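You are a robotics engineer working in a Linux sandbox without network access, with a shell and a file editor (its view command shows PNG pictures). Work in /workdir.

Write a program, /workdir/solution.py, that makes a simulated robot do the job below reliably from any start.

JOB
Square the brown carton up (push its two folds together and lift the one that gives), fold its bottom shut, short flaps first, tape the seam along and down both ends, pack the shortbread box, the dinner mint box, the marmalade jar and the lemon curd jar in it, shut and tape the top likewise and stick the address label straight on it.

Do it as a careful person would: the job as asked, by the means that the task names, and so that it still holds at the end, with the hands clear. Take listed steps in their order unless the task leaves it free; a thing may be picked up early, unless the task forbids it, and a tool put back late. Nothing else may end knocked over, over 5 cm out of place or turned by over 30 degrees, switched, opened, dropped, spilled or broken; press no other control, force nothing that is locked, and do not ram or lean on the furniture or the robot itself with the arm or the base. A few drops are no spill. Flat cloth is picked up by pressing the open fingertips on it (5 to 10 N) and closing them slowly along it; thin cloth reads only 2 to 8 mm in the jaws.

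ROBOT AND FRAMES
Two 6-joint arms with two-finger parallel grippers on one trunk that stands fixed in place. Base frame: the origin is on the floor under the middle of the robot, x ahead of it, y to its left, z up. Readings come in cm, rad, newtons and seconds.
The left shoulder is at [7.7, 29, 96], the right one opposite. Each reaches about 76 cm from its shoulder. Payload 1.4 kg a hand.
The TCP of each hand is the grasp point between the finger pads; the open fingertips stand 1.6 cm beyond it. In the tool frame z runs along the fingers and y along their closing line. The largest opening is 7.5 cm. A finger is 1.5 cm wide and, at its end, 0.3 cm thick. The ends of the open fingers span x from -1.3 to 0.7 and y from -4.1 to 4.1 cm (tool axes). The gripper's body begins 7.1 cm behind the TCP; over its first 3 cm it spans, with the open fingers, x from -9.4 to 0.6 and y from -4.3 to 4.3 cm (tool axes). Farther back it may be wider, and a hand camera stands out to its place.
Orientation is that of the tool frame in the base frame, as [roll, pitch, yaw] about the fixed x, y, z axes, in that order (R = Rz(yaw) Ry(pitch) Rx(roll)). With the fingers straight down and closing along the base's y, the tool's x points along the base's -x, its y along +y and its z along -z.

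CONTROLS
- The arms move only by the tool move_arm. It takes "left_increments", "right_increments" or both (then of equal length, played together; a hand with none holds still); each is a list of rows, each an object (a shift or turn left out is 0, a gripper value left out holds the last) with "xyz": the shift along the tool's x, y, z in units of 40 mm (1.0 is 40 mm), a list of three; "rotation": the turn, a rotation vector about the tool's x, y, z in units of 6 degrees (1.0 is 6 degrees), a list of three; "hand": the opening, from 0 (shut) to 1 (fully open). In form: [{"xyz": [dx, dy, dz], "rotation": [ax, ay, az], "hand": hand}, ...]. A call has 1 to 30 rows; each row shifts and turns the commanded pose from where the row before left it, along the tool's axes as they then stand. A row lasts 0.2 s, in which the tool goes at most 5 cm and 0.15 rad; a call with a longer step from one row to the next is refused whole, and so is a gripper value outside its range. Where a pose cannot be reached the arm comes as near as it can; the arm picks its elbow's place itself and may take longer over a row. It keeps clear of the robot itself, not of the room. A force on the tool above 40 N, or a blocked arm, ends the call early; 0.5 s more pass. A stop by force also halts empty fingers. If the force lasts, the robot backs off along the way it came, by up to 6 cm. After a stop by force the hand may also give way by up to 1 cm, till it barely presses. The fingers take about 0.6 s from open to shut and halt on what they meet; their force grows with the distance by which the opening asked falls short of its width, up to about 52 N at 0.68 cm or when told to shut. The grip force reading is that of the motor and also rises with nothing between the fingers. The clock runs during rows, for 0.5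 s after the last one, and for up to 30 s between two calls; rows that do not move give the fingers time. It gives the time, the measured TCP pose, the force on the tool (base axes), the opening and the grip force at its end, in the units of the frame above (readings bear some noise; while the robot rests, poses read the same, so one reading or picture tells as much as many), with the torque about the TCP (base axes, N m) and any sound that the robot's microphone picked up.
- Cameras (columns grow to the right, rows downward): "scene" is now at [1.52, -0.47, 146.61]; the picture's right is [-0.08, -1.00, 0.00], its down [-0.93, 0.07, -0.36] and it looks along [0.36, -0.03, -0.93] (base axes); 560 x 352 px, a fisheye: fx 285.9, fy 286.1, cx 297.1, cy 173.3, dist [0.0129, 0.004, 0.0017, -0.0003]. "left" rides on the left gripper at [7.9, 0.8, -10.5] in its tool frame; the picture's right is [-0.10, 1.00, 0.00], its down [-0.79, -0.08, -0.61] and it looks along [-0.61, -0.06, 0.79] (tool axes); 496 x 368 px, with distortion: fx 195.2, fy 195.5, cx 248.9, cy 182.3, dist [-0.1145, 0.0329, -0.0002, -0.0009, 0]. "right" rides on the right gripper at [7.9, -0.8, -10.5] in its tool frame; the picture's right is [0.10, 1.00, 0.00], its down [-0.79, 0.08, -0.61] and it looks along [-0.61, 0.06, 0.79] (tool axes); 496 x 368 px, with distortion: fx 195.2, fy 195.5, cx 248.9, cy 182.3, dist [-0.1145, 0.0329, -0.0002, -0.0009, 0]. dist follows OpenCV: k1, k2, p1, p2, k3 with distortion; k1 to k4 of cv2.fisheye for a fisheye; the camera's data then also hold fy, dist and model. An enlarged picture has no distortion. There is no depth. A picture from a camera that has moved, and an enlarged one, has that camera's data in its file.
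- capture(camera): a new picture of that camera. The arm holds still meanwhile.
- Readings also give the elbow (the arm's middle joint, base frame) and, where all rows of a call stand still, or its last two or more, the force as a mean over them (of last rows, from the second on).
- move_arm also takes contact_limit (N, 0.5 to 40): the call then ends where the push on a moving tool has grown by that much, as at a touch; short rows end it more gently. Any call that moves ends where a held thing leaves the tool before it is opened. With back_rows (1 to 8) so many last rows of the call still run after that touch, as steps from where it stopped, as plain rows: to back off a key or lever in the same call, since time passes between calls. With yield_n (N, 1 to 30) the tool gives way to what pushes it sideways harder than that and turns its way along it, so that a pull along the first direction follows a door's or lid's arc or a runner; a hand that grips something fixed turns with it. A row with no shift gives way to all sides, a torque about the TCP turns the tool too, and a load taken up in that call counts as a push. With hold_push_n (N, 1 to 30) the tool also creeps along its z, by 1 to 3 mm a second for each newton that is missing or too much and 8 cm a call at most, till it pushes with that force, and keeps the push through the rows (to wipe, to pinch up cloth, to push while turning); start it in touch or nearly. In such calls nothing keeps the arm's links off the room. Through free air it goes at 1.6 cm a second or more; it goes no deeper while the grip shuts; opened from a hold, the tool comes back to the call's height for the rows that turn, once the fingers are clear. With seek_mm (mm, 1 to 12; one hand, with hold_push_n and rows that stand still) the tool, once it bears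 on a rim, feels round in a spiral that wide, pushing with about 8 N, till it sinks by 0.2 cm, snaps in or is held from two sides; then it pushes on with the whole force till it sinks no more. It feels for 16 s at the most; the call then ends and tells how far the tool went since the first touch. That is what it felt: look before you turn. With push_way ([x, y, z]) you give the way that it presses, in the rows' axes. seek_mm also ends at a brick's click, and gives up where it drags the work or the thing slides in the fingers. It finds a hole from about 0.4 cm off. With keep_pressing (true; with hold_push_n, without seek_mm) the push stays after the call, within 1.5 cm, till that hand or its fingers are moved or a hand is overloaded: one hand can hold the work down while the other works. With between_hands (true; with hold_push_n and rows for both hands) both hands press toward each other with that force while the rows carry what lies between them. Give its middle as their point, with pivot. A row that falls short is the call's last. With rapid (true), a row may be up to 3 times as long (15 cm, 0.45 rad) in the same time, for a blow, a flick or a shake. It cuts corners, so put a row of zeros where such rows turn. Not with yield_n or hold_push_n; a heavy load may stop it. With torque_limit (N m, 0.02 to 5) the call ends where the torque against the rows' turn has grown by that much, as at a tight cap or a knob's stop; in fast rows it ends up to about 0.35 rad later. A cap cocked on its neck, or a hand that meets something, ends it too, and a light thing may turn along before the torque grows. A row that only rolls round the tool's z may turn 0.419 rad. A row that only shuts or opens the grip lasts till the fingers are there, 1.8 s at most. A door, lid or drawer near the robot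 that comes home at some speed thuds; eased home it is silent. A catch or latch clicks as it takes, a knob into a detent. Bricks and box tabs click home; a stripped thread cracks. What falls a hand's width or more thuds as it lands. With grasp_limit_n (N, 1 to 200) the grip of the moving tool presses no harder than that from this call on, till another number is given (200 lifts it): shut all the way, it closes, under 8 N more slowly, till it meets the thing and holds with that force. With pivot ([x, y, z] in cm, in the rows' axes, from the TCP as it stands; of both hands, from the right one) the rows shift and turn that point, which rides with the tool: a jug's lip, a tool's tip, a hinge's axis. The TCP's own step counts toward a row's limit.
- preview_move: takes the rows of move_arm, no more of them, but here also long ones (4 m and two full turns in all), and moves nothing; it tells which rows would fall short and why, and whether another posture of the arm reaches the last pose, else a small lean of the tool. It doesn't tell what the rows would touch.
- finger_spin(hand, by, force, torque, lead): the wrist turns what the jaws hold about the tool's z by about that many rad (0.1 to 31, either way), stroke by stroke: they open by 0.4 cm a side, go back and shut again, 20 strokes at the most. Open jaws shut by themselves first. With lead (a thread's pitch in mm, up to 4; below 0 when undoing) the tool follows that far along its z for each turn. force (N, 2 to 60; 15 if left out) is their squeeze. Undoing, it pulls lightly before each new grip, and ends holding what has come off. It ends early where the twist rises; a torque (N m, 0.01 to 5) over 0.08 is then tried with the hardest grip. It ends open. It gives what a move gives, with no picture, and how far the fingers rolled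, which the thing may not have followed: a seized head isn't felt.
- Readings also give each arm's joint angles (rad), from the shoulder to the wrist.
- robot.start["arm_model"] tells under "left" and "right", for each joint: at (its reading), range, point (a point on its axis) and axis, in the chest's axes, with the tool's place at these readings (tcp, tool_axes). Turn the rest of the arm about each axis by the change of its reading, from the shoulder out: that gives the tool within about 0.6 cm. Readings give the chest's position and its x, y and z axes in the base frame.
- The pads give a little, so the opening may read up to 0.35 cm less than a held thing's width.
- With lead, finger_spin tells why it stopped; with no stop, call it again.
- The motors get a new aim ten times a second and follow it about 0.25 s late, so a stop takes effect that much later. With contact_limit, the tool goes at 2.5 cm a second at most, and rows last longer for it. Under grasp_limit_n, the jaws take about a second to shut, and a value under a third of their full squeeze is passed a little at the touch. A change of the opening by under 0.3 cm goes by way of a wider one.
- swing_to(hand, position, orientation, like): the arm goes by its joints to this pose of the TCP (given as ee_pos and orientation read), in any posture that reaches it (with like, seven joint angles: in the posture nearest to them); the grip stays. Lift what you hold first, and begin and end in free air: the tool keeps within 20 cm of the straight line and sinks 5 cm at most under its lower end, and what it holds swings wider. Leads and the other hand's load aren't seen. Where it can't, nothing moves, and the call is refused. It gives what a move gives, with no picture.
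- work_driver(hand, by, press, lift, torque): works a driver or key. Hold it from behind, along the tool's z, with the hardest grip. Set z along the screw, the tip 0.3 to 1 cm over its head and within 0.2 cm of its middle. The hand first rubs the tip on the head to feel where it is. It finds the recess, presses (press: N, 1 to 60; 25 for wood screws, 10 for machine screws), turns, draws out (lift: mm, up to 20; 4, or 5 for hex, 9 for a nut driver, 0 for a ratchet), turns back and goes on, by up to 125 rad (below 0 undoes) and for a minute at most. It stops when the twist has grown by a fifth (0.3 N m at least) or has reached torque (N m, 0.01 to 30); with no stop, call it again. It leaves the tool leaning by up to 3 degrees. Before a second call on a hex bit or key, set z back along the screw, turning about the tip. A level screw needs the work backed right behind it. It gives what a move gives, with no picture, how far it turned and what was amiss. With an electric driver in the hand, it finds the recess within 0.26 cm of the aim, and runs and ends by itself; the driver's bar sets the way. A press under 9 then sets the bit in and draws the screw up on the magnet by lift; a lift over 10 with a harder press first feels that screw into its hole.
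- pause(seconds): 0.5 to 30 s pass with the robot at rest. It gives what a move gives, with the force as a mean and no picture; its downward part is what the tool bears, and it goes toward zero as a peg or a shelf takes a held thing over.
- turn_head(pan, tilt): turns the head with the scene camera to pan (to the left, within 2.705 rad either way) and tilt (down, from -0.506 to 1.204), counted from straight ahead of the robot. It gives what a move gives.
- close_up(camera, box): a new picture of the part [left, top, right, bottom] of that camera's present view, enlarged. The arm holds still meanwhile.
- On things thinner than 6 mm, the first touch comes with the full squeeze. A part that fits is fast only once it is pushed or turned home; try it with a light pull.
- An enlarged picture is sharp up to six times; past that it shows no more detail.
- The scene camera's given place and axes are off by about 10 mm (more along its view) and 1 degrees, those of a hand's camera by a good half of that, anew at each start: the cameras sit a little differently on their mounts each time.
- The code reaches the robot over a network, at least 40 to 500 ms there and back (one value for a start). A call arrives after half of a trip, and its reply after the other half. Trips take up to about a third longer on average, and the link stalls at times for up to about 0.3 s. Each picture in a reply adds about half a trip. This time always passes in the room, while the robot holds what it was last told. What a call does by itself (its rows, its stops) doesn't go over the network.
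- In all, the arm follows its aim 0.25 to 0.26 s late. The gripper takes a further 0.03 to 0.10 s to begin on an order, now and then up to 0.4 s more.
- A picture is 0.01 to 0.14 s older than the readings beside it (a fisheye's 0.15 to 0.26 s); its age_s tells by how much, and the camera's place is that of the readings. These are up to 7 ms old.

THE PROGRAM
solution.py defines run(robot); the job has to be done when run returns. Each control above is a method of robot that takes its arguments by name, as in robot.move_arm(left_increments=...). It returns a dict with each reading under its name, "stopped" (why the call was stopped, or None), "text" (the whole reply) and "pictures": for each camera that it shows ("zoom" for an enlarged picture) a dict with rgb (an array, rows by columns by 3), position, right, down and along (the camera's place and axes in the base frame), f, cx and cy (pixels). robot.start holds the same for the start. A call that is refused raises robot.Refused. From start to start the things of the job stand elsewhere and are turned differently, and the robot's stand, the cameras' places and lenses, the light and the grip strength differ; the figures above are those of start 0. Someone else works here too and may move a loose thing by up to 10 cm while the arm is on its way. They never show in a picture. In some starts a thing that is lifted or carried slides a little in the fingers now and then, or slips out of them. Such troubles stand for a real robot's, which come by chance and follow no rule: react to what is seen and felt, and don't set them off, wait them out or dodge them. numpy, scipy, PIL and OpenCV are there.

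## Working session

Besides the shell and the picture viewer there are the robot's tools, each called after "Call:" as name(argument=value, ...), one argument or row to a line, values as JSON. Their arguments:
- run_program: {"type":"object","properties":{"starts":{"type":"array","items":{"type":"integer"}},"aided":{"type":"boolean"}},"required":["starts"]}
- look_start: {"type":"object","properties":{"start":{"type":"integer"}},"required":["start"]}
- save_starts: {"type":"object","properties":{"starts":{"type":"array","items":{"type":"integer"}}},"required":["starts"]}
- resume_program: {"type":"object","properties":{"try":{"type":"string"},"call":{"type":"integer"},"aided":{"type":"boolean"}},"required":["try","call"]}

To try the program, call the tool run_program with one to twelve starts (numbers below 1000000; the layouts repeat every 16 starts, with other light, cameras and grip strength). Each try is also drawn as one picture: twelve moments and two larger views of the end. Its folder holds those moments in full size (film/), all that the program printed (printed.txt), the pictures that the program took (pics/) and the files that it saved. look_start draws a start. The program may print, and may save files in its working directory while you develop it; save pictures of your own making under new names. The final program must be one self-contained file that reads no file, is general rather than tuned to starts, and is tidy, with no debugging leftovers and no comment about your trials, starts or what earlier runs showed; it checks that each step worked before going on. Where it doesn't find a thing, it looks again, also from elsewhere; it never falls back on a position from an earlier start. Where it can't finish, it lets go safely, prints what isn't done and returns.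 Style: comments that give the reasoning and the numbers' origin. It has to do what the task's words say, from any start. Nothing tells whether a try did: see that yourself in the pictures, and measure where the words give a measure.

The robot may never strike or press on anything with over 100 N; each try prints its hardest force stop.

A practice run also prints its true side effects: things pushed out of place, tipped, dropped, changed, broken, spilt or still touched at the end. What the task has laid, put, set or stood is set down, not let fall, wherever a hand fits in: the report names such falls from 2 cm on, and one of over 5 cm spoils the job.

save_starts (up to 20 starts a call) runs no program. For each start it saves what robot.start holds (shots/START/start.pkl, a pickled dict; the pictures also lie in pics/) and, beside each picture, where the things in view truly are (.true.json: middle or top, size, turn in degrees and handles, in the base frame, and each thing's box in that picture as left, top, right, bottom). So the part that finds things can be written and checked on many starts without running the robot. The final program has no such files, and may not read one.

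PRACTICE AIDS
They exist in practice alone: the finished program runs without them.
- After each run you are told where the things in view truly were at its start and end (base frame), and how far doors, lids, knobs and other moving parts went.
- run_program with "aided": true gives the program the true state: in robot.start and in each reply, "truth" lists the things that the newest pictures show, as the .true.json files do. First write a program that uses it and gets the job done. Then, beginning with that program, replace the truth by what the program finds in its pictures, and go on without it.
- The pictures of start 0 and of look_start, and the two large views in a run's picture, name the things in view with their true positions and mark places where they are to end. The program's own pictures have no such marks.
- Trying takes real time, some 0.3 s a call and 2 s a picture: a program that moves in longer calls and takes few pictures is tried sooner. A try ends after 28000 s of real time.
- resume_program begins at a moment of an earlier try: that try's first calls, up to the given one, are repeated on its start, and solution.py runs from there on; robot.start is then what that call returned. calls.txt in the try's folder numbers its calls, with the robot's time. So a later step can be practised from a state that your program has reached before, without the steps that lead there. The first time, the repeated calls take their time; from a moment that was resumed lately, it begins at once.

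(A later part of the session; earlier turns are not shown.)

```bash
cd /workdir; cat s3/a_geom.py s3/b_kin.py
```

```text
import math

import cv2
import numpy as np
from scipy.optimize import least_squares

# ---------------------------------------------------------------- geometry
# Lengths are in cm and forces in N. Angles are in degrees, except for joints.

X, Y, Z = np.eye(3)
I3 = np.eye(3)
ZERO = np.zeros(3)
norm = np.linalg.norm


def V(*a):
    return np.array(a, float)


def unit(v):
    return v / norm(v)


def cross(a, b):
    return V(a[1] * b[2] - a[2] * b[1], a[2] * b[0] - a[0] * b[2], a[0] * b[1] - a[1] * b[0])


def sin(a):
    return math.sin(math.radians(a))


def cos(a):
    return math.cos(math.radians(a))


def wrap(a, period=360):
    return (a + period / 2) % period - period / 2


def heading(a):
    """The level direction at azimuth a."""
    return V(cos(a), sin(a), 0)


def azimuth(v):
    return math.degrees(math.atan2(v[1], v[0]))


def rmat(v):
    """Rotation vector (rad) to matrix."""
    return cv2.Rodrigues(np.array(v, float))[0]


def rvec(R):
    """Matrix to rotation vector (rad), exact for small turns too."""
    v = V(R[2, 1] - R[1, 2], R[0, 2] - R[2, 0], R[1, 0] - R[0, 1]) / 2
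    s, c = norm(v), (np.trace(R) - 1) / 2
    if c < -0.99:
        return cv2.Rodrigues(R)[0].ravel()
    return v * (math.atan2(s, c) / s if s > 1e-9 else 1.0)


def rot(axis, a):
    return rmat(unit(axis) * math.radians(a))


def frame(z, x):
    """The axes with the given z, and x as near the given one as can be."""
    z = unit(z)
    x = unit(x - z * (x @ z))
    return np.column_stack([x, cross(z, x), z])


DOWN = frame(-Z, -X)


class Failed(Exception):
    """A step could not be done."""



def expect(ok, otherwise):
    if not ok:
        raise Failed(otherwise)

# ---------------------------------------------------------------- the arms' model
# Link lengths and joint ranges are those of robot.start["arm_model"]. Its third
# joint is fixed, which leaves six: pan, three pitches, wrist yaw and roll.

SIDE = {'left': 1, 'right': -1}
OTHER = {'left': 'right', 'right': 'left'}
LOW = V(-2.583, -1.536, 0.035, -1.536, 0.035, -2.059)
HIGH = V(3.019, 2.059, 3.054, 1.536, 3.107, 2.059)
UPPER, FORE, CRANK = 26.4, math.hypot(24.5, 6), math.atan2(6, 24.5)
WRIST = V(-4.4, 0, -16.63)          # where the yaw and roll axes meet, in tool axes
SPRING = V(80, 80, 80, 10, 10, 10)  # N m per rad by which a joint lags its command
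TIP = V(0, 0, 1.5)
# On the fingers' sloping edge, which is level when they tilt by 40 degrees: a point 4 cm from
# the tip, and the point midway between tip and heel.
FINGER_EDGE, FINGER_BAR = V(-3.2, 0, -1.4), V(-5.05, 0, -2.05)


def solve(hand, p, R):
    """Joint angles for a TCP pose, and how far each is from its limit (rad, below 0 if past)."""
    s = SIDE[hand]
    w = p + R @ WRIST - V(6, 30 * s, 96)
    pan = math.atan2(w[1], w[0])
    ca, sa = math.cos(pan), math.sin(pan)
    (xx, _, zx), (xy, _, zy), (xz, _, zz) = ca * R[0] + sa * R[1], ca * R[1] - sa * R[0], R[2]
    yaw, pitch = math.asin(max(-1, min(1, zy))), math.atan2(-zx, -zz)
    ct, st, cb, sb = math.cos(pitch), math.sin(pitch), math.cos(yaw), math.sin(yaw)
    roll = math.atan2(-(st * sb * xx + cb * xy + ct * sb * xz), st * xz - ct * xx)
    r, h = math.hypot(w[0], w[1]) - 2 + 7.4 * st, w[2] + 7.4 * ct
    d = math.hypot(r, h)
    bend = math.acos(max(-1, min(1, (d * d - UPPER ** 2 - FORE ** 2) / (2 * UPPER * FORE))))
    lift = math.atan2(r, h) - math.atan2(FORE * math.sin(bend), UPPER + FORE * math.cos(bend))
    elbow = bend + CRANK
    wrist = (pitch - lift - elbow) % (2 * math.pi) - math.pi
    q = V(-s * pan, lift, elbow, wrist, math.pi / 2 + s * yaw, s * roll)
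    slack = np.minimum(q - LOW, HIGH - q)
    slack[2] = min(HIGH[2] - elbow, (UPPER + FORE - d) / 8)  # the straight elbow is a limit too
    return q, slack


def links(hand, q):
    """Shoulder, elbow and wrist-pitch points, the last link's axes, and the TCP pose."""
    s = SIDE[hand]
    R = rmat((0, 0, -s * q[0]))
    shoulder = V(6, 30 * s, 96) + 2 * R[:, 0]
    elbow = shoulder + UPPER * (R @ V(math.sin(q[1]), 0, math.cos(q[1])))
    knuckle = elbow + R @ rmat((0, q[1] + q[2] - math.pi / 2, 0)) @ V(24.5, 0, 6)
    link = R @ rmat((0, q[1] + q[2] + q[3] - math.pi, 0))
    R = link @ rmat((s * (q[4] - math.pi / 2), 0, 0)) @ rmat((0, 0, s * q[5])) @ DOWN
    return shoulder, elbow, knuckle, link, knuckle - 7.4 * link[:, 2] - R @ WRIST, R


def tool_pose(hand, q):
    return links(hand, q)[4:]


def jacobian(hand, q):
    """Tool shift (m) and turn (rad) per rad of each joint."""
    p, R = tool_pose(hand, q)
    moved = [tool_pose(hand, q + 1e-5 * e) for e in np.eye(6)]
    return np.array([np.r_[(p2 - p) / 100, rvec(R2 @ R.T)] for p2, R2 in moved]).T / 1e-5


def deflection(hand, q, force, at=TIP, torque=ZERO):
    """The joints are springs: so far they must be told beyond q to exert a force at a tool point."""
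    arm = tool_pose(hand, q)[1] @ at / 100
    return jacobian(hand, q).T @ np.r_[force, torque + cross(arm, force)] / SPRING


# The gripper as spheres (x, y, z, radius) in tool axes. A finger is a triangular plate: its
# edge on the camera's side is straight, the other slopes back to a heel. It thickens outward
# from 0.3 cm at the tip to 2.8 cm at its root.
FINGER_XZ = [(0.4, 1.3), (-0.5, 1.3), (0.3, 0), (-1.5, 0.1), (0.1, -1.4), (-2.4, -1.1), (-1.2, -2.4),
             (-0.2, -3), (-3.5, -2.5), (-2.4, -3.9), (-4.6, -3.9), (-0.6, -4.7), (-6, -5.4),
             (-0.8, -6.2), (-3.2, -6), (-8.1, -6.4)]
FINGER = np.array([(x, r, z, r) for x, z in FINGER_XZ for r in [0.15 + 0.16 * (1.6 - z)]])
PALM = np.array([(x, y, -8.3, 1.3) for x in (-8.2, -5.7, -3.1, -0.6) for y in (-3.1, -1, 1, 3.1)]
                + [(-4.4, 0, z, 3) for z in (-10.8, -13, -15)]
                + [(x, 0, -12, 0.7) for x in (-0.5, 1, 2.5, 4, 5.5)] + [(8.3, 0, -11.6, 2.1)])
N_FINGER = 2 * len(FINGER)


def spheres(hand, q, gap, load=None):
    """The whole arm as spheres in the base frame, the fingers first."""
    shoulder, elbow, knuckle, link, p, R = links(hand, q)
    finger = FINGER + (0, gap / 2, 0, 0)
    tool = np.vstack([finger, finger * (1, -1, 1, 1), PALM] + ([] if load is None else [load]))
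    tool[:, :3] = p + tool[:, :3] @ R.T
    wrist = knuckle + np.array([(0, 0, 0), (0, 0, -5), (3.5, 0, -5), (6.5, 0, -5)]) @ link.T
    fore = elbow + np.outer(np.linspace(0, 0.85, 7), knuckle - elbow)
    upper = shoulder + np.outer(np.linspace(0.4, 0.85, 4), elbow - shoulder)
    return np.vstack([tool, np.c_[np.vstack([wrist, fore, upper]), np.full(15, 4.0)]])


class Room:
    """Named blocks (middle, axes, size) that the arms keep clear of."""

    def __init__(self):
        # The robot's own deck and the pole that carries its head.
        self.blocks = {'deck': (V(4.5, 0, 84), I3, V(24, 86, 10)), 'pole': (V(-4, 0, 120), I3, V(6, 6, 70))}

    def put(self, name, middle, axes, size):
        self.blocks[name] = (middle, axes, V(*size))

    def drop(self, prefix):
        self.blocks = {k: v for k, v in self.blocks.items() if not k.startswith(prefix)}

    def gauge(self, touch=(), ignore=(), others=None):
        """A function that gives each sphere's clearance. Fingers may meet the blocks in touch."""
        names = [k for k in self.blocks if not k.startswith(tuple(ignore))]
        middle, axes, size = (np.array([self.blocks[k][i] for k in names]) for i in range(3))
        free = np.array([k.startswith(tuple(touch)) for k in names])

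        def clearance(s):
            d = np.abs((s[None, :, :3] - middle[:, None]) @ axes) - size[:, None] / 2
            d = norm(np.maximum(d, 0), axis=2) + np.minimum(d.max(2), 0)
            d[free, :N_FINGER] = 99
            d = d.min(0)
            if others is not None:
                d = np.minimum(d, (norm(s[:, None, :3] - others[:, :3], axis=2) - others[:, 3]).min(1))
            return d - s[:, 3]
        return clearance


def fit_pose(hand, point, at, R0, gauge=None, gap=0.0, weight=I3, room=1.0, spare=0.12, load=None):
    """The joint angles that put the tool point `at` on `point`, turned as near R0 as the joint
    limits (with `spare` rad left) and the obstacles (with `room` cm left) allow. `weight` says
    how much a turn about each of its rows counts. Also returns the worst shortfall."""
    def state(v):
        R = rmat(v) @ R0
        q, slack = solve(hand, point - R @ at, R)
        short = [10 * np.maximum(0, spare - slack)]
        if gauge:
            short.append(np.maximum(0, room - gauge(spheres(hand, q, gap, load))))
        return q, np.concatenate(short)

    q, short = state(ZERO)
    if short.max() > 0:
        v = least_squares(lambda v: np.r_[weight @ v, 4 * state(v)[1]], ZERO, max_nfev=40, xtol=1e-4).x
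        q, short = state(v)
    return q, short.max()


def find_path(hand, q0, q1, gauge, gap, load=None, room=2.0):
    """Way points in joint space from q0 to q1: straight if that is free, else by two random
    trees, shortened afterwards. A sphere that is nearer than `room` to something at either end
    may stay that near."""
    def clear(q):
        return gauge(spheres(hand, q, gap, load))

    c0, c1 = clear(q0), clear(q1)

    def free(q):
        near = [np.where(c < room, c - 0.25, room) + max(0, 6 * norm(q - e) - 2) for c, e in ((c0, q0), (c1, q1))]
        return q[2] > CRANK + 0.2 and np.all(clear(q) >= np.minimum(room, np.minimum(*near)))

    def edge(a, b):
        n = int(np.abs((b - a) * V(50, 50, 45, 28, 22, 14)).sum() / 2) + 2
        order = sorted(range(1, n), key=lambda k: -(k & -k))
        return all(free(a + (b - a) * k / n) for k in order)

    if edge(q0, q1):
        return [q1]
    rng = np.random.default_rng(0)
    trees = [[[q0]], [[q1]]]
    for k in range(1500):
        mine, theirs = trees[k % 2], trees[1 - k % 2]
        aim = np.clip(q0 + (q1 - q0) * rng.random() + rng.normal(0, 0.25 + k / 1500, 6), LOW + 0.1, HIGH - 0.1)
        branch = min(mine, key=lambda b: norm(b[-1] - aim))
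        q = branch[-1] + (aim - branch[-1]) * min(1, rng.uniform(0.15, 0.7) / norm(aim - branch[-1]))
        if not (free(q) and edge(branch[-1], q)):
            continue
        mine.append(branch + [q])
        for meet in sorted(theirs, key=lambda b: norm(b[-1] - q))[:2]:
            if edge(q, meet[-1]):
                path = mine[-1] + meet[::-1]
                path = path[::-1] if k % 2 else path
                for _ in range(40):
                    u, v = sorted(rng.uniform(0, len(path) - 1, 2))
                    a, b = (path[int(w)] + (path[int(w) + 1] - path[int(w)]) * (w % 1) for w in (u, v))
                    if int(u) < int(v) and edge(a, b):
                        path = path[:int(u) + 1] + [a, b] + path[int(v) + 1:]
                return path[1:]
    raise Failed(f'no free way for the {hand} arm')
```

```bash
cd /workdir; cat s3/c_motion.py s3/d_things.py
```

```text
# ---------------------------------------------------------------- moving

class Stopped(Failed):
    """A move ended early."""


class Arms:
    """Both arms: what they read, what they were last told, and how to move them."""

    def __init__(self, robot):
        self.robot = robot
        self.last = robot.start
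        self.room = Room()
        self.bias = dict.fromkeys(SIDE, ZERO)  # where the fingertips truly are, less where they read
        self.told = {h: self.joints(h) for h in SIDE}
        self.load = {h: None for h in SIDE}  # spheres of what a hand carries, in tool axes

    def pose(self, hand):
        r, p, y = self.last[hand + '_orientation']
        return self.last[hand + '_ee_pos'] + self.bias[hand], rmat(y * Z) @ rmat(p * Y) @ rmat(r * X)

    def correct(self, hand, by):
        """Take note that the hand truly is further on than was thought."""
        p, R = tool_pose(hand, self.told[hand])
        self.bias[hand] = self.bias[hand] + by
        self.told[hand] = solve(hand, p + by, R)[0]

    def point(self, hand, at=TIP):
        p, R = self.pose(hand)
        return p + R @ at

    def joints(self, hand):
        return solve(hand, *self.pose(hand))[0]

    def gap(self, hand):
        return self.last[hand + '_finger_gap']

    def gauge(self, hand, touch=(), ignore=(), other=None):
        """Clearance from the room and from the other arm (as it stands, or at the joints given)."""
        o = OTHER[hand]
        q = self.joints(o) if other is None else other
        return self.room.gauge(touch, ignore, spheres(o, q, self.gap(o), self.load[o]))

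    def move(self, ways, gaps=None, speed=15.0, rest=0, **options):
        """Play joint way points, {hand: [q, ...]}, with the hands in step, at a speed in cm/s.
        `gaps` gives finger openings in cm, {way point: opening}, each set as the hands leave for
        that way point (or after the last). `rest` rows at the end let things settle."""
        poses = {h: [tool_pose(h, self.told[h])] for h in ways}
        here = {h: self.told[h] for h in ways}
        first_row = [0]
        step, turn = min(4.6, speed / 5), min(0.14, max(0.04, speed / 110))
        for k in range(max(len(w) for w in ways.values())):
            there = {h: w[min(k, len(w) - 1)] for h, w in ways.items()}
            n = 1
            while True:
                leg = {h: [tool_pose(h, here[h] + (there[h] - here[h]) * i / n) for i in range(n + 1)] for h in ways}
                worst = max(max(norm(b[0] - a[0]) / step, norm(rvec(a[1].T @ b[1])) / turn)
                            for v in leg.values() for a, b in zip(v, v[1:]))
                if worst <= 1:
                    break
                n = max(n + 1, int(n * worst))
            for h in ways:
                poses[h] += leg[h][1:]
            here = there
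            first_row.append(first_row[-1] + n)
        rows = {}
        for h, v in poses.items():
            v = v + v[-1:] * rest
            rows[h] = [{'xyz': (R.T @ (p2 - p) / 4).tolist(), 'rotation': (np.degrees(rvec(R.T @ R2)) / 6).tolist()}
                       for (p, R), (p2, R2) in zip(v, v[1:])]
            for k, gap in (gaps or {}).items():
                rows[h][first_row[k]]['hand'] = min(1.0, (gap[h] if isinstance(gap, dict) else gap) / 7.5)
        for i in range(0, len(rows[h]), 30):
            self.last = self.robot.move_arm(**{h + '_increments': r[i:i + 30] for h, r in rows.items()}, **options)
            if self.last['stopped'] or 'short by' in self.last['text'] or 'out of reach' in self.last['text']:
                # After a stop the robot aims both arms at where they stand.
                for h in SIDE if self.last['stopped'] else ways:
                    self.told[h] = self.joints(h)
                raise Stopped(self.last['stopped'] or 'a pose is out of reach')
        self.told.update(here)

    def grip(self, hand, gap, **options):
        self.move({hand: [self.told[hand]]}, {0: gap}, rest=2, **options)

    def shift(self, shifts, **options):
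        """Move hands straight on, {hand: vector}, from where they stand, which lets off any push."""
        self.move({h: line(h, self.joints(h), by) for h, by in shifts.items()}, **options)

    def feel(self, starts, way, far, step=0.4):
        """From postures {hand: q}, step each hand along a direction till it lags: it has met something.
        The force reading is too coarse for a light touch, but the joints give, and that shows."""
        self.move({h: [offset(h, q, -way * step), q] for h, q in starts.items()}, speed=8)
        origin = {h: self.point(h) @ way for h in starts}
        for k in range(1, int(far / step) + 1):
            self.move({h: [offset(h, starts[h], way * step * k)] for h in origin}, speed=5)
            note('   feel', k, [round(step * k - self.point(h) @ way + o, 2) for h, o in origin.items()])
            origin = {h: o for h, o in origin.items() if step * k - (self.point(h) @ way - o) < 0.5}
            if not origin:
                return
        expect(False, 'nothing was felt where it should be')

    def travel(self, goals, gap=None, touch=(), ignore=(), speed=23.0):
        """Go to postures, {hand: q}, round whatever is in the way. Fingers that are to narrow do
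        so at the start; those that are to widen do so at the end."""
        def path(h, other):
            return find_path(h, self.told[h], goals[h], self.gauge(h, touch, ignore, other), self.gap(h), self.load[h])

        def go(ways):
            if gap is None:
                return self.move(ways, None, speed)
            last = gap if isinstance(gap, dict) else dict.fromkeys(ways, gap)
            first = {h: min(last[h], self.gap(h)) for h in ways}
            self.move(ways, {0: first, max(len(w) for w in ways.values()): last}, speed,
                      rest=1 + 2 * any(last[h] > first[h] + 0.5 for h in ways))

        if len(goals) == 2:
            ways = {h: path(h, goals[OTHER[h]]) for h in goals}
            if self.apart(ways):
                return go(ways)
        # One at a time, first the hand whose goal is further from the other arm.
        for h in sorted(goals, key=lambda h: -self.gauge(h, ignore=tuple(self.room.blocks)[1:])(
                spheres(h, goals[h], self.gap(h))).min()):
            go({h: path(h, None)})

    def apart(self, ways):
        """Whether the arms stay 3.5 cm apart when both ways are played in step."""
        for k in np.arange(0, max(len(w) for w in ways.values()), 0.1):
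            a, b = (spheres(h, w[0] + (w[1] - w[0]) * (k % 1), self.gap(h), self.load[h]) for h in ways
                    for w in [([self.told[h]] + ways[h] + ways[h][-1:] * 99)[int(k):]])
            if (norm(a[:, None, :3] - b[:, :3], axis=2) - a[:, 3:] - b[:, 3]).min() < 3.5:
                return False
        return True


def reach(hand, p, R, at=ZERO):
    """Joints for a pose of a tool point, leaning the tool where a joint would hit its limit."""
    q, short = fit_pose(hand, p + R @ (TIP - at), TIP, R, spare=0.05)
    if short > 0.3:
        raise Failed(f'the {hand} arm cannot reach {np.round(p)}')
    return q


def offset(hand, q, by):
    p, R = tool_pose(hand, q)
    return reach(hand, p + by, R)


def line(hand, q, by):
    """Way points that take the tool straight on from the pose at q."""
    n = int(norm(by) / 3) + 1
    return [offset(hand, q, by * k / n) for k in range(1, n + 1)]


def camera_in(way, tilt):
    """Fingers tilted from straight down toward a level direction, the camera on that side."""
    return frame(way * sin(tilt) - Z * cos(tilt), way * cos(tilt) + Z * sin(tilt))


def camera_out(way, tilt):
    """The same with the camera on the other side."""
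    return camera_in(way, tilt) @ rot(Z, 180)


def pressing(hand, q, force, at=TIP, torque=ZERO):
    """The command that holds the arm at q while it exerts a force."""
    q = np.clip(q + deflection(hand, q, force, at, torque), LOW + 0.03, HIGH - 0.03)
    q[2] = max(q[2], CRANK + 0.12)
    return q



# ---------------------------------------------------------------- the things

TABLE = 74.0
LENGTH, WIDTH, HEIGHT = 24.0, 17.0, 10.0  # the carton, between its creases
FLAP, CARD = 8.5, 0.35
PANELS = ('left', 'right', 'far', 'near')
SHUT = dict.fromkeys(PANELS, 90.0)
LYING, ON_FLAPS, ON_BOTTOM = TABLE + 8.8, TABLE + 13.6, TABLE + 5.3  # height of its middle


class Carton:
    """The carton as a tube with a middle, a long axis u (toward its left end) and an axis n toward
    the flaps being worked on. `angle` is that of its corners (0 flat, 90 square). `flaps` are the
    angles of the four flaps at n (0 in line with their walls, 90 shut); `taped` says whether
    those at the other end are shut."""

    def __init__(self, mid, u, n, angle=90.0, flaps=None, taped=False):
        self.mid, self.u, self.n, self.angle, self.taped = mid, u, n, angle, taped
        self.flaps = flaps or dict.fromkeys(PANELS, 0.0)
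        self.w = cross(u, n)
        self.across = self.w * sin(angle) - u * cos(angle)  # along the end walls
        self.axes = np.column_stack([u, -self.w, n])

    def but(self, **changes):
        now = {k: getattr(self, k) for k in ('mid', 'u', 'n', 'angle', 'taped')}
        flaps = {k: changes.pop(k, a) for k, a in self.flaps.items()}
        return Carton(**{**now, 'flaps': flaps, **changes})

    def turned(self, R, mid):
        return self.but(mid=mid, u=R @ self.u, n=R @ self.n)

    def at(self, u=0.0, w=0.0, z=0.0):
        """A point counted from the middle of the rim."""
        return self.mid + self.u * u + self.w * w + self.n * (HEIGHT / 2 + z)

    def wall(self, k):
        """Middle, outward normal and length of a wall."""
        s = 1 if k in ('left', 'far') else -1
        if k in SIDE:
            return self.mid + s * self.u * LENGTH / 2, s * cross(self.n, self.across), WIDTH
        return self.mid + s * self.across * WIDTH / 2, s * self.w, LENGTH

    def out(self, k):
        return self.wall(k)[1]

    def flap(self, k, a):
        """Hinge, direction and outward normal of a flap at angle a. The long flaps hinge 0.4 cm
        higher, so that they lie on the short ones."""
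        mid, out, _ = self.wall(k)
        hinge = mid + self.n * (HEIGHT / 2 + (0 if k in SIDE else 0.4))
        return hinge, self.n * cos(a) - out * sin(a), out * cos(a) + self.n * sin(a)

    def blocks(self):
        """Walls and flaps as thin blocks."""
        found = {}
        for k in PANELS:
            mid, out, length = self.wall(k)
            side, under = cross(self.n, out), 0 if self.taped else FLAP
            found['box wall ' + k] = (mid + out * CARD / 2 - self.n * under / 2, np.column_stack([self.n, side, -out]),
                                      V(HEIGHT + under + 0.3, length + CARD, CARD))
            hinge, along, normal = self.flap(k, self.flaps[k])
            found['box flap ' + k] = (hinge + along * FLAP / 2 + normal * CARD / 2,
                                      np.column_stack([along, side, -normal]),
                                      V(FLAP, length - (0.6 if k in SIDE else 0), CARD))
        if self.taped:
            found['box floor'] = (self.mid - self.n * HEIGHT / 2, self.axes, V(LENGTH, WIDTH, 0.6))
        return found

    def corners(self):
        return np.vstack([corners(*block) for block in self.blocks().values()])

    def edges(self):
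        """Points along the edges of its outline, as spheres without size."""
        local = (self.corners() - self.mid) @ self.axes
        steps = np.linspace(local.min(0), local.max(0), 7)
        rim = [steps[ijk, (0, 1, 2)] for ijk in np.ndindex(7, 7, 7) if sum(k in (0, 6) for k in ijk) > 1]
        return carried(np.c_[rim, np.zeros(len(rim))], self.mid, self.axes)


def corners(mid, axes, size):
    return mid + (np.array([(i, j, k) for i in (-1, 1) for j in (-1, 1) for k in (-1, 1)]) * size / 2) @ axes.T


GOODS = {'shortbread box': V(11, 5, 3.6), 'dinner mint box': V(9, 4.5, 3),
         'marmalade jar': V(5.2, 5.2, 6), 'lemon curd jar': V(5.2, 5.2, 6)}

GOODS_WEIGHT = 1.5
# Their places in the carton (along u, along w), in packing order: the jars side by side at the right end.
SLOTS = {'marmalade jar': (-8, 3.5), 'lemon curd jar': (-7.7, -3.5), 'shortbread box': (2, 3.4), 'dinner mint box': (1.1, -3.4)}

# The tape gun's frame has its origin in the roller, x from the handle toward the roller, y toward
# the side of the tape roll, and z up as it lies on its side. Spheres are (x, y, z, radius).
GUN_Z, ROLLER_R, GUN_WEIGHT, GUN_MASS_AT = TABLE + 2.9, 1.25, 4.4, V(-9.6, 4.5, 0)
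GUN_MIDDLE, GUN_GRIP = V(-14.1, 5, 0), V(-21, 3.3, -0.5)
GUN = np.array([(0, 0, z, ROLLER_R) for z in (-1.5, 0, 1.5)] + [(-1.7, 2.2, z, 0.5) for z in (-2, 0, 2)]
               + [(-10.6 + 3.2 * cos(a), 5.7 + 3.2 * sin(a), 0, 2.7) for a in range(0, 360, 45)]
               + [(x, 3.3, 0, 1.4) for x in (-18, -21, -24, -26.5, -28.2)]
               + [(x, 0, -2.5, 0.4) for x in (-4, -8, -12, -16)])


def gun_blocks(roller, R):
    return {'gun body': (roller + R @ V(-7.5, 5, 0), R, V(17.5, 12.5, 5.8)),
            'gun handle': (roller + R @ V(-23, 3.3, 0), R, V(13, 3, 3))}


def carried(balls, origin, R):
    return np.c_[origin + balls[:, :3] @ R.T, balls[:, 3]]

def outline(mid, axes, size):
    """One of the goods as three spheres in a row."""
    return carried(np.array([(k * (size[0] - size[1]) / 2, 0, 0, size[1] / 2) for k in (-1, 0, 1)]), mid, axes)
```

```bash
cd /workdir; cat s3/f_job.py
```

```text
# ---------------------------------------------------------------- the job

WORK_PLACE = V(41, -15)


def work_turn(place):
    """The seam's azimuth at which, by the arms' model, they stay 6 cm apart while they tape."""
    return 127.5 + 0.45 * (place[0] - 40) + (place[1] + 12)


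def gun_axes(c, lean):
    """The gun over a carton's seam, its handle `lean` degrees up from the way that the tape goes."""
    handle, side = c.u * cos(lean) + Z * sin(lean), cross(Z, c.u)
    return np.column_stack([-handle, cross(handle, side), side])


class Job:
    def __init__(self, robot):
        self.b = Arms(robot)
        self.room = self.b.room
        self.eye = Eye(self.b)
        self.c = None
        self.packer = 'left'

    def place_carton(self, c):
        self.c = c
        self.room.drop('box')
        self.room.blocks.update(c.blocks())

    def see_carton(self, guess=None):
        self.place_carton(self.eye.carton(guess or self.c))
        return self.c

    def rest(self, hands=SIDE):
        """Hands up and to the sides, out of the head camera's view of the work."""
        goals = {h: reach(h, V(30, 42 * SIDE[h], 102), camera_out(X, 35)) for h in hands}
        goals = {h: q for h, q in goals.items() if norm(q - self.b.told[h]) > 0.2}
        if goals:
            self.b.travel(goals, 0)

    def survey(self):
        self.rest()
        self.eye.table()
        self.place_carton(self.eye.flat_carton())
        self.eye.things()
        self.place_gun(*self.eye.gun())

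    # ------------------------------------------------------------ squaring up

    def fold_pose(self, hand, p, tilt=26):
        """Shut fingers at p, leaning away from the carton as far as the things around allow.
        They are a wedge of 17 degrees a side, so at 26 only their tip meets the card."""
        R = rot(self.c.n, SIDE[hand] * tilt) @ frame(-Z, self.c.n)
        return fit_pose(hand, p, TIP, R, self.room.gauge(ignore=['box', 'table']), room=0.8)[0]

    def folds(self):
        """Where the tips are to meet the folds (mid-wall, or beside that if there is more room),
        and how far the carton is first to be pushed to the left to give the right hand room."""
        c, options = self.c, []
        for aside in (0, 1.2, 2.2, -1.2, -2.2):
            left = c.mid + c.u * (LENGTH / 2 + 0.2) - c.across * WIDTH / 2 + c.n * aside
            left[2] = TABLE + CARD
            ends = {'left': left, 'right': left - c.u * (LENGTH + 0.4) + c.across * WIDTH}
            for push in (0, 1, 2):
                lean = [SIDE[h] * -tool_pose(h, self.fold_pose(h, p + c.u * (push + max(SIDE[h], 0))))[1][:, 2] @ c.u
                        for h, p in ends.items()]
                options.append((min(lean) - 0.005 * abs(aside) - 0.012 * push, push, ends))
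        return max(options, key=lambda o: o[0])

    def meet_folds(self, lower):
        """Set a fingertip against each fold. Returns where the left one is and how much further
        apart they read than the folds are."""
        b, u, flat = self.b, self.c.u, self.c.angle < 10
        _, push, ends = self.folds()
        start = {'left': ends['left'] + u * (push + 1.3), 'right': ends['right'] - u * 1.3}
        ends = {h: p + u * push for h, p in ends.items()}
        beside = {h: self.fold_pose(h, p) for h, p in start.items()}
        note('beside', _, push, [tool_pose(h, q)[1][:, 2] * 10 for h, q in beside.items()])
        b.travel({h: offset(h, q, Z * 6) for h, q in beside.items()}, 0)
        if flat:
            # The squeeze's lever is 0.35 cm at best, and is lost unless each tip bears within about
            # 0.3 cm of its crease. So the tips feel for the table, and their height is trimmed from there.
            b.feel({h: offset(h, q, Z * (TABLE + 1.5 - start[h][2])) for h, q in beside.items()}, -Z, 3.2)
            for h in SIDE:
                b.correct(h, Z * (TABLE + 0.2 - b.point(h)[2]))
            ends['right'][2] -= lower
        trim = dict.fromkeys(SIDE, 0.0)
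        for short in np.arange(1.3, -1.8, -0.42):
            aims = {'left': ends['left'] + u * short,
                    'right': ends['right'] - u * (short + push * max(short, 0) / 1.3)}
            b.move({h: [self.fold_pose(h, p + Z * trim[h])] for h, p in aims.items()}, speed=6)
            span = (b.point('left') - b.point('right') - ends['left'] + ends['right']) @ u
            note('  ', round(short, 1), [np.round(10 * (b.point(h) - ends[h])) for h in SIDE])
            if short < 0.5 and span - 2 * short > 1.3:
                break
            if short > -0.3:
                trim = {h: trim[h] + 0.5 * np.clip(p[2] - b.point(h)[2], -0.4, 0.4) for h, p in aims.items()}
        note('squeeze', b.bias, span)
        expect(-2 < span < 1.6, 'the fingers missed the folds')
        return ends['left'] + u * ((b.point('left') - ends['left']) @ u - span / 2), span

    def square(self, lower=0.1):
        """Squeeze the flat carton's two folds between the fingertips and lift the right one along
        its arc. A crease gives back about 45 degrees, so the tube is bent on to 135, where it stops."""
        b, c = self.b, self.c
        u, flat = c.u, c.angle < 10
        fold, span = self.meet_folds(lower)
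        # The bottom is slid 12 cm to the right on the way, so that the leaning tube stays over
        # the patch of table that the flat carton covered.
        room = 12 if flat else 0

        def stroke(a, squeeze, left=True):
            base = fold - u * min(room, WIDTH * (1 - cos(a)))
            wall = Z * sin(a) - u * cos(a)
            low = base + Z * np.interp(a, (80, 100), (0.1, 0.6)) + u * span / 2
            high = base - u * (LENGTH + 0.4 + span / 2) + wall * np.interp(a, (25, 75, 100), (17, 15.5, 13))
            way = unit(low - high)
            # Past upright the right finger also bears down along the wall, to hold the tube still.
            along = -wall * np.interp(a, (90, 115), (0, 2.5)) if squeeze else ZERO
            if not left:
                way = u * sin(a) + Z * cos(a)
            q = {'right': pressing('right', self.fold_pose('right', high), way * squeeze + along)}
            if left:
                q['left'] = pressing('left', self.fold_pose('left', low, max(26, a - 66)), -way * squeeze)
            return q

        def play(keys, left=True, **options):
            poses = [stroke(a, f, left) for a, f in keys]
            b.move({h: [q[h] for q in poses] for h in poses[0]}, **options)
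            self.eye.snap('sq', c.mid, 52)
            note(keys[-1], b.point('left') - fold, b.point('right') - fold, state(b))

        if flat:
            play([(2, 28)], speed=10)
            play([(6, 28), (13, 22), (25, 11), (38, 5)], speed=7)
            # Opened by 38 degrees, the folds are 2.2 cm nearer than when flat.
            rise, apart = b.point('right')[2] - TABLE, norm(b.point('left') - b.point('right')) - span
            note('apart', apart)
            if not DRY and not (rise > 6 and 37 < apart < 40.4):
                play([(20, 6), (3, 4), (3, -3)], speed=7)
                raise Failed('the fold did not give')
        play([(a, 4 if a < 60 else 2.5) for a in (40, 55, 70, 85, 100, 118) if a > c.angle], speed=10)
        b.move({'right': [stroke(118, 3, False)['right']]})
        b.shift({'left': -b.pose('left')[1][:, 2] * 20}, speed=20)
        play([(130, 3), (142, 3)], False, speed=8, rest=15)
        play([(a, 0) for a in (135, 120, 105, 90, 75)], False, speed=10)
        b.shift({'right': -u * 4 + Z * 8})
        middle = c.mid + u * ((fold - c.mid) @ u - room - LENGTH / 2)
        self.see_carton(c.but(mid=V(*middle[:2], LYING), angle=88))

    # ------------------------------------------------------------ carrying between both hands

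    def clamp_poses(self, hand, keys, shift):
        """Postures that keep two open fingertips on an end wall through a row of carton poses.
        The hand may lean about the line through the tips, but not twist on the wall."""
        gauge = self.room.gauge(ignore=['box'])
        first, best = keys[0], (-9, None)
        for kind, tilts in ((camera_out, (58, 65, 72, 80)), (camera_in, (48, 42, 55, 65, 75))):
            for twist in range(-80, 81, 5):
                worst, found = 9, []
                for c in keys:
                    turn = c.axes @ first.axes.T @ rot(first.u, twist)
                    tips = c.mid + SIDE[hand] * c.u * (LENGTH / 2 + CARD) + c.n * shift
                    options = []
                    for i, tilt in enumerate(tilts):
                        R = turn @ kind(-SIDE[hand] * first.u, tilt)
                        q, slack = solve(hand, tips - R @ TIP, R)
                        spare = min(slack.min(), 0.25)
                        if spare > max(best[0], 0):
                            spare = min(spare, gauge(spheres(hand, q, 7.5)).min() / 10)
                        options.append((spare - 0.005 * i, i, q))
                    spare, _, q = max(options)
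                    worst = min(worst, spare - abs(twist) * 0.0003)
                    found.append(q)
                    if worst < best[0]:
                        break
                else:
                    best = (worst, found)
        return best

    def pivot_poses(self, hand, keys, shift):
        """Postures that keep shut fingertips on the middle of an end wall, which can turn on them."""
        gauge, best = self.room.gauge(ignore=['box']), (-9, None)
        for lean in (34, 46, 58, 70):
            for spin in (0, 20, -20, 40, -40, 60):
                worst, found = 9, []
                for c in keys:
                    out, ahead = SIDE[hand] * c.u, cross(c.u, Z)
                    R = rot(c.u, -spin) @ rot(ahead, -SIDE[hand] * lean) @ frame(-Z, -ahead)
                    tip = c.mid + out * (LENGTH / 2 + CARD) + c.n * shift
                    q, slack = solve(hand, tip - R @ TIP, R)
                    s = spheres(hand, q, 0)
                    low = s[N_FINGER:][s[N_FINGER:, 2] - s[N_FINGER:, 3] < c.corners()[:, 2].max() + 1]
                    off_wall = np.min((low[:, :3] - tip) @ out - low[:, 3], initial=9)
                    worst = min(worst, min(slack.min(), 0.25, gauge(s).min() / 10, off_wall / 4) - abs(spin) * 0.0003)
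                    found.append(q)
                    if worst < best[0]:
                        break
                else:
                    best = (worst, found)
        return best

    def way(self, goal, lift):
        """Carton poses from here to the goal, its lowest corner `lift` above the table in between."""
        c = self.c.but(angle=90)
        turn = rvec(goal.axes @ c.axes.T)
        n = max(2, int(max(norm(turn) / 0.27, norm(goal.mid - c.mid) / 5)) + 1)
        keys = [c.turned(rmat(turn * k / n), c.mid + (goal.mid - c.mid) * k / n) for k in range(n + 1)]
        if lift:
            keys = [c] + [k.but(mid=k.mid + Z * (TABLE + lift - k.corners()[:, 2].min())) for k in keys] + keys[-1:]
        return keys

    def plan_carry(self, goals, lift, shift):
        """The way to the first of the goals that the arms manage with room to spare (0.1 rad, 1 cm),
        and for each hand its opening and postures. Two open tips steer the carton; one hand that
        does so is enough, and a taped carton slides between two single tips."""
        gauge, best = self.room.gauge(ignore=['box', 'table']), (-9, None)
        for goal in goals[:6] + goals[6:70:4]:
            keys = self.way(goal, lift)
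            clear = [gauge(k.edges()).min() for k in keys]
            if min(clear) < min(1.0, clear[0] - 0.3):
                continue
            holds = {h: {7.5: self.clamp_poses(h, keys, shift), 0: self.pivot_poses(h, keys, shift)} for h in SIDE}
            for left, right in ((7.5, 7.5), (7.5, 0), (0, 7.5), (0, 0))[:3 + (self.c.taped and not lift)]:
                spare = min(holds['left'][left][0], holds['right'][right][0], 0.16) + (left + right) / 300
                if spare > best[0]:
                    gaps = {'left': left, 'right': right}
                    best = (spare, keys, gaps, {h: holds[h][gaps[h]][1] for h in SIDE})
            if best[0] > 0.14:
                break
        if best[0] < 0:
            raise Failed('the arms cannot move the carton to any free place')
        note('carry', best[1][-1].mid, round(azimuth(best[1][-1].u)), best[0], list(best[2].values()))
        return best[1:]

    def carry(self, goals, lift):
        """Take the carton between both hands to one of the goals."""
        b = self.b
        shift = 1.5 if self.c.mid[2] < TABLE + 6 and not lift else 0.0
        # The open tube buckles sideways under more than a few newtons.
        squeeze = 10 if self.c.taped else 4.5
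        keys, gaps, q = self.plan_carry(goals, lift, shift)
        wide = 2.5 + abs(cos(self.c.angle)) * WIDTH / 2
        b.travel({h: offset(h, q[h][0], SIDE[h] * keys[0].u * wide) for h in SIDE}, gaps)
        pressed = {h: [pressing(h, p, -SIDE[h] * c.u * squeeze) for p, c in zip(q[h], keys)] for h in SIDE}
        b.move({h: pressed[h][:1] for h in SIDE}, speed=7, rest=1)
        note('clamped', [b.point(h) - keys[0].mid for h in SIDE], state(b))
        b.move({h: pressed[h][1:] for h in SIDE}, speed=9)
        c = keys[-1]
        note('carried', [b.point(h) - c.mid for h in SIDE], state(b))
        held = (b.point('left') + b.point('right')) / 2 - c.n * shift
        if lift:
            b.move({h: [pressing(h, q[h][-1], -SIDE[h] * c.u * squeeze - Z * 3)] for h in SIDE}, speed=6)
        b.move({h: [q[h][-1], offset(h, q[h][-1], SIDE[h] * c.u * 3.5)] for h in SIDE}, speed=7)
        self.place_carton(c.but(mid=V(*held[:2], c.mid[2])))

    def spots(self, c, ideal, turn):
        """The carton, posed like c but for its azimuth turn(place), on free patches of the table,
        nearest the ideal place first."""
        c = c.turned(rot(Z, -azimuth(c.u)), c.mid)
        hull = cv2.convexHull(np.float32(c.corners()[:, :2] - c.mid[:2]))[:, 0]
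        rim = np.vstack([np.linspace(a, b, 8) for a, b in zip(hull, np.roll(hull, 1, 0))])
        body = np.vstack([np.c_[rim * k, np.full(len(rim), z), np.zeros(len(rim))]
                          for k in (1, 0.5) for z in (TABLE + 2, TABLE + 7.5)])
        gauge, found = self.room.gauge(ignore=['box', 'table']), []
        for x in np.arange(28, 56, 2.0):
            for y in np.arange(-30, 6, 2.0):
                R = rot(Z, turn(V(x, y)))
                there = carried(body, V(x, y, 0), R)
                if there[:, 0].min() > self.eye.front - 1 and gauge(there).min() > 2:
                    found.append(c.turned(R, V(x, y, c.mid[2])))
        return sorted(found, key=lambda k: norm((k.mid[:2] - ideal) * (1.5, 1)))

    def quarter_turn(self, height, ideal=V(36, -8)):
        """Turn the carton a quarter about its long axis, its near side going up."""
        c = self.c.but(angle=90)
        self.carry(self.spots(c.turned(rot(c.u, 90), V(0, 0, height)), ideal, lambda place: 88), 2.0)

    def work_score(self, c):
        """How much room (cm, up to 3) the right arm and the gun have for taping a carton that stands like c."""
        gauge, score = self.room.gauge(ignore=['box', 'gun', 'table']), 3.0
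        grip = rot(Y, -12) @ rot(Z, 180) @ DOWN
        for u, z, lean in ((-17, -5, 110), (-11, 1.6, 78), (8, 1.6, 72), (14, -4.2, 42), (16, -4.2, 65)):
            roller, R = c.at(u, 0, z), gun_axes(c, lean)
            q, slack = solve('right', roller + R @ GUN_GRIP, R @ grip)
            score = min(score, 12 * slack.min(), gauge(np.vstack([spheres('right', q, 2.5), carried(GUN, roller, R)])).min())
        return score

    def to_work(self):
        """Slide the carton to where both arms have room for the flaps and the tape. They stay 6 cm
        apart there if the seam points as `work_turn` says."""
        for tries in range(4):
            c = self.c.but(angle=90)
            if tries and -3 < azimuth(c.u) - work_turn(c.mid) < 7 and self.work_score(c) > min(good - 1.5, 0.5):
                return
            goals = [(self.work_score(k), k) for k in self.spots(c, WORK_PLACE, work_turn)[:60]]
            expect(goals, 'there is no room on the table to work on the carton')
            good = max(g[0] for g in goals)
            note('work', good, len(goals))
            self.carry([k for score, k in goals if score > min(good - 0.5, 1.5)], 0)
            self.see_carton()
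            if DRY: return
        expect(False, 'the carton would not turn')

    def turn_over(self):
        c = self.c
        self.place_carton(Carton(c.mid, c.u, -c.n, taped=True))
        self.quarter_turn(LYING)
        self.see_carton()
        self.quarter_turn(ON_BOTTOM, V(32, -2))
        self.see_carton()
```

```bash
cd /workdir; cat s3/g_1flaps.py s3/g_2tape.py
```

```text
    # ------------------------------------------------------------ the flaps

    def fold_short(self, over):
        """Both hands fold the end flaps in together, so that the light carton stays put. A crease
        gives back about 45 degrees, so they are bent on past shut, to the angle `over`."""
        b, c = self.b, self.c

        def pose(hand, a, off=0.45, force=0.0):
            hinge, along, normal = c.flap(hand, a)
            R = camera_out(-c.out(hand), np.interp(a, (0, 90, 150), (55, 42, 25)))
            q = fit_pose(hand, hinge + along * 6.1 + normal * off, TIP, R, weight=np.array([normal, c.w, 8 * along]))[0]
            return pressing(hand, q, -normal * force)

        b.travel({h: pose(h, c.flaps[h], 3) for h in SIDE}, 5)
        b.move({h: [pose(h, c.flaps[h])] + [pose(h, a, force=np.interp(k, (0, 5), (2, 4.5)))
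                                            for k, a in enumerate(np.linspace(c.flaps[h], over, 7)[1:])]
                for h in SIDE}, speed=9, rest=8)
        self.eye.snap('short', c.at(), 44)
        note('short', over, state(b))
        b.move({h: [pose(h, over - 30), pose(h, over - 55, 1.5), pose(h, over - 75, 4)] for h in SIDE}, speed=12)
        self.place_carton(c.but(left=over - 45, right=over - 45))

    def edge_pose(self, k, a, up=0.0, down=0.0, inward=0.0):
        """A hand's finger laid level across the top edge of a long flap at angle a. Bearing down on
        the edge and drawing it over keeps the carton from sliding, as a push from the side would not."""
        c, hand = self.c, 'left' if k == 'far' else 'right'
        hinge, along, _ = c.flap(k, a)
        way = -c.u * SIDE[hand] * cos(40) - c.out(k) * sin(40)
        q = fit_pose(hand, hinge + along * FLAP + c.u * SIDE[hand] * 7 + Z * up, FINGER_EDGE, camera_in(way, 40),
                     weight=np.array([6 * cross(way, Z), 2 * way, Z]))[0]
        return pressing(hand, q, -Z * down - c.out(k) * inward, FINGER_EDGE)

    def fold_long(self, k, hold_short):
        """Fold a long flap flat; it springs back to about 45 degrees. It would jam against the edges
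        of the short flaps, so the right hand's finger, laid level, holds those down at first."""
        b, c = self.b, self.c
        hand, a0 = 'left' if k == 'far' else 'right', c.flaps[k]
        goals = {hand: self.edge_pose(k, a0, 4)}
        if hold_short:
            # Turned 10 degrees off the seam, the wrist stays out of the far flap's way.
            bar = fit_pose('right', c.at(0, -2.6, 0), FINGER_BAR, camera_in(rot(Z, -10) @ c.u, 40),
                           weight=np.array([8 * c.w, 3 * c.u, 3 * Z]))[0]
            goals['right'] = offset('right', bar, Z * 6)
        b.travel(goals, 0)
        if hold_short:
            b.move({'right': [offset('right', bar, Z * 3), pressing('right', bar, -Z * 4, FINGER_BAR)]}, speed=8)
            self.eye.snap('bar', c.at(), 44)
            note('bar', state(b), b.point('right', FINGER_BAR) - c.at(0, -3, 0))
        b.move({hand: [self.edge_pose(k, a0, down=2), self.edge_pose(k, a0, down=8)]
                + [self.edge_pose(k, a, 0, 9, 2) for a in (12, 25, 40) if a > a0]}, speed=8)
        self.eye.snap('long', c.at(), 44)
        note(k, 40, state(b), b.point(hand, FINGER_EDGE) - c.at())
        if hold_short:
            b.move({'right': line('right', bar, Z * 3 - c.u * 3) + [offset('right', bar, Z * 8 - c.u * 15)]}, speed=18)
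        b.move({hand: [self.edge_pose(k, a, 0, 7) for a in (55, 70, 82, 90)]}, speed=8, rest=4)
        self.eye.snap('long', c.at(), 44)
        note(k, 90, state(b), b.point(hand, FINGER_EDGE) - c.at())
        b.move({hand: [self.edge_pose(k, 70, 0.5), self.edge_pose(k, 50, 1.5), self.edge_pose(k, 40, 5)]}, speed=12)
        self.place_carton(c.but(left=88, right=88, **{k: 45}))

    def fold_flaps(self, over):
        self.fold_short(over)
        self.see_carton()
        self.fold_long('far', True)
        self.rest(['left'])
        self.see_carton()
        self.fold_long('near', False)
        self.rest(['right'])
        self.see_carton()

    # ------------------------------------------------------------ the tape gun

    def gun_grip(self, roller, R, backward):
        """The right hand's posture on the handle of the lying gun, and its shortfall. Taping needs the
        hand the other way round (backward) than the wrist can take it where it lies at first."""
        turn = rot(Y, -12) @ rot(Z, 180) if backward else I3
        return fit_pose('right', roller + R @ GUN_GRIP, ZERO, R @ turn @ DOWN, weight=20 * I3)

    def place_gun(self, roller, R):
        self.gun = (roller, R)
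        self.room.blocks.update(gun_blocks(roller, R))

    def hold_gun(self, roller, R):
        """Take note of where the gun is, in the axes of the hand that holds it."""
        p, tool = self.b.pose('right')
        self.held = (tool.T @ (roller - p), tool.T @ R)
        self.b.load['right'] = carried(GUN, *self.held)

    def gun_now(self):
        p, tool = self.b.pose('right')
        return p + tool @ self.held[0], tool @ self.held[1]

    def gun_pose(self, roller, R, push=ZERO, weight=GUN_WEIGHT):
        """The command that puts the held gun's roller at a point, bearing the gun and pushing."""
        at, axes = self.held
        q = fit_pose('right', roller, at, R @ axes.T, spare=0.08)[0]
        return pressing('right', q, push + Z * weight, at, cross(R @ GUN_MASS_AT, Z * weight) / 100)

    def take_gun(self, backward):
        b = self.b
        self.place_gun(*self.eye.gun(self.gun))
        roller, R = self.gun
        q = self.gun_grip(roller, R, backward)[0]
        b.travel({'right': offset('right', q, Z * 8)}, 6)
        b.move({'right': line('right', b.told['right'], -Z * 8)}, speed=9)
        b.grip('right', 0)
        note('gun gap', b.gap('right'))
        expect(1.5 < b.gap('right') < 3.8, 'the tape gun is not in the hand')
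        self.room.drop('gun')
        self.hold_gun(roller, R)
        b.move({'right': [self.gun_pose(roller, R), self.gun_pose(roller + Z * 6, R)]}, speed=10)

    def lay_gun(self, roller, R):
        b = self.b
        b.travel({'right': self.gun_pose(roller + Z * 5, R)})
        self.see_held_gun()
        b.move({'right': [self.gun_pose(roller + Z * 1.5, R), self.gun_pose(roller, R),
                          self.gun_pose(roller - Z * 0.3, R, weight=0)]}, speed=5)
        b.grip('right', 6)
        b.load['right'] = None
        b.shift({'right': Z * 9})
        self.place_gun(roller, R)

    def see_held_gun(self):
        was = self.gun_now()
        roller, R = self.eye.held_gun(*was)
        self.hold_gun(roller, R)
        note('   gun off by', roller - was[0], np.degrees(rvec(R @ was[1].T)).round())
        return norm(roller - was[0])

    def gun_stand(self):
        """A free place, well right of the carton, where the gun lies turned so that the hand can take it either way."""
        home, R0 = self.gun_home
        gauge, best = self.room.gauge(ignore=['gun', 'table']), (-99, None)
        for turn in range(20, 81, 6):
            R = rot(Z, turn) @ R0
            for dx in range(-16, 9, 3):
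                for dy in range(-8, 13, 2):
                    roller = home + R0 @ GUN_MIDDLE + V(dx, dy, 0) - R @ GUN_MIDDLE
                    body = carried(GUN, roller, R)
                    if min(body[:, 0].min() - self.eye.front, body[:, 1].min() - self.eye.side) < 1:
                        continue
                    score = min(gauge(body).min(), 5) - 0.02 * turn - 0.1 * (roller + R @ GUN_MASS_AT)[1]
                    if score < best[0]:
                        continue
                    grip = R @ rot(Y, -12) @ rot(Z, 180) @ DOWN
                    q, slack = solve('right', roller + R @ GUN_GRIP, grip)
                    score += 40 * min(slack.min() - 0.2, 0) + min(gauge(spheres('right', q, 6)).min() - 3, 0) * 2
                    if score > best[0]:
                        best = (score, (roller, R))
        note('stand', best[0], best[1][0], azimuth(best[1][1][:, 0]))
        return best[1]

    def turn_gun(self):
        self.take_gun(False)
        self.gun_home = self.gun
        self.lay_gun(*self.gun_stand())
        self.rest(['right'])

    # ------------------------------------------------------------ taping

    def shut_flaps(self):
        """The left hand's two fingertips take both long flaps down, closing as the flaps come together."""
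        b, c = self.b, self.c
        a0 = min(max(c.flaps['far'], c.flaps['near'], 44), 80)

        def pose(z, force=0.0):
            q = fit_pose('left', c.at(7, 0, z), TIP, camera_out(-c.u, 40), weight=np.array([8 * c.u, c.w, 3 * Z]))[0]
            return pressing('left', q, -Z * force)

        top = 0.8 + 6.3 * cos(min(c.flaps['far'], c.flaps['near'], a0))
        b.travel({'left': pose(top + 5)}, 7.5)
        b.move({'left': [pose(top), pose(3.6, 4), pose(2.2, 6), pose(0.9, 8), pose(0.8, 15)]},
               {1: 6.3, 2: 5.1, 3: 4.6}, speed=5)
        self.place_carton(c.but(**SHUT))
        note('shut', b.point('left') - c.at(7), state(b))

    def taping_pose(self, u, z, lean, push=ZERO):
        return self.gun_pose(self.c.at(u, 0, z), gun_axes(self.c, lean), push)

    def roll(self, *keys, speed=6, look=False):
        b, c = self.b, self.c
        b.move({'right': [self.taping_pose(*key) for key in keys]}, speed=speed)
        was = self.gun_now()
        true = self.eye.held_gun(*was)
        f = lambda p: V(*((p - c.at()) @ np.column_stack([c.u, c.w, Z])))
        note('roll', keys[-1][:3], 'read', f(was[0]), 'true', f(true[0]), 'rot',
             (np.degrees(rvec(true[1] @ was[1].T)) @ np.column_stack([c.u, c.w, Z])).round(), state(b)[2:70])
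        if look:
            self.see_held_gun()

    def bear(self, way, at):
        """The roller has met the carton: along that direction it is at a known point."""
        roller, R = self.gun_now()
        self.hold_gun(roller + way * np.clip((at - roller) @ way, -1.5, 1.5), R)

    def hold_far_side(self, keys):
        """Move the left hand off the seam onto the far flap, clear of the gun's way from here on."""
        b, c = self.b, self.c
        sweep = np.vstack([spheres('right', self.taping_pose(*key), 2.5, b.load['right']) for key in keys])
        gauge, options = self.room.gauge(touch=['box'], others=sweep), []
        for u in (4, 6.5, 9):
            for turn, tilt in ((110, 62), (125, 62), (125, 72), (140, 62), (140, 72)):
                q, short = fit_pose('left', c.at(u, 6.6, 0.9), TIP, camera_in(rot(Z, turn) @ c.u, tilt))
                options.append((min(gauge(spheres('left', q, 0))[N_FINGER:].min(), 6) - 10 * short + 0.05 * u
                                - 0.02 * tilt, (u, turn, tilt), q))
        score, _, q = max(options, key=lambda o: o[0])
        note('far side', score, _)
        b.shift({'left': Z * 3.5})
        b.travel({'left': offset('left', q, Z * 3)}, 0)
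        b.move({'left': [pressing('left', q, -Z * 4), pressing('left', q, -Z * 14)]}, speed=8)

    def tape(self):
        """Roll one strip up the right end, along the seam and down the left end. The tape sticks
        where the roller presses with over 3 N, and the blade cuts it where it meets the card."""
        b = self.b
        self.take_gun(True)
        b.travel({'right': self.taping_pose(-19, 2, 110)})
        self.see_held_gun()
        self.shut_flaps()
        c = self.see_carton()
        save(self, 'hold%d' % c.taped)
        self.run_tape()

    def run_tape(self):
        b, c = self.b, self.c
        u, wall, top = c.u, LENGTH / 2 + CARD + ROLLER_R, 0.4 + ROLLER_R
        self.roll((-17, -1, 110), (-16.5, -5, 110), look=True)
        self.roll((-15, -5, 110), look=True)
        # At the roller the arm gives 1 to 1.5 cm for each newton, so the push is only raised once
        # it is in touch, and is let off before each edge.
        self.roll((-wall, -5, 110, u * 2))
        self.bear(u, c.at(-wall))
        self.roll((-wall, -5, 110, u * 5.5), (-wall, -3, 108, u * 5.5 + Z), (-wall, -1.2, 103, u * 5.5 + Z))
        self.roll((-wall - 0.2, -0.8, 103), (-wall, top + 0.3, 90), (-11.3, top + 0.6, 78), look=True)
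        self.roll((-11.1, top, 78, -Z * 2))
        self.bear(Z, c.at(z=top))
        self.roll((-11, top, 78, -Z * 6.5), (-8, top, 78, u - Z * 8), (-3, top, 80, u - Z * 8), look=True)
        along = [(3, top, 78, u - Z * 8), (8, top, 72, u - Z * 7), (10.8, top, 66, -Z * 6)]
        over = [(11, top + 0.3, 64), (wall, top + 0.3, 52), (wall + 0.4, -0.9, 42)]
        down = [(wall, -1, 42, -u * 5.5), (wall, -4.2, 42, -u * 5.5 - Z)]
        self.hold_far_side(along + over + down)
        self.roll(along[0], look=True)
        self.roll(*along[1:], look=True)
        save(self, 'far%d' % c.taped)
        self.roll(*over, look=True)
        self.roll((wall, -1, 42, -u * 2))
        self.bear(u, c.at(wall))
        self.roll(*down)
        for lean in range(50, 85, 7):
            self.roll((wall, -4.2, lean, -u * 5))
            if 'snap' in str(b.last.get('heard')):
                break
        else:
            expect(False, 'the tape was not cut')
        self.roll((wall + 1.5, -4, lean), (wall + 3, -2, 70), (wall + 3, 7, 85), speed=12)
        b.travel({'right': self.taping_pose(-19, 8, 100)})
        b.shift({'left': Z * 5})
        self.rest(['left'])
        self.see_carton()
        self.lay_gun(*self.gun)
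        self.rest(['right'])
```

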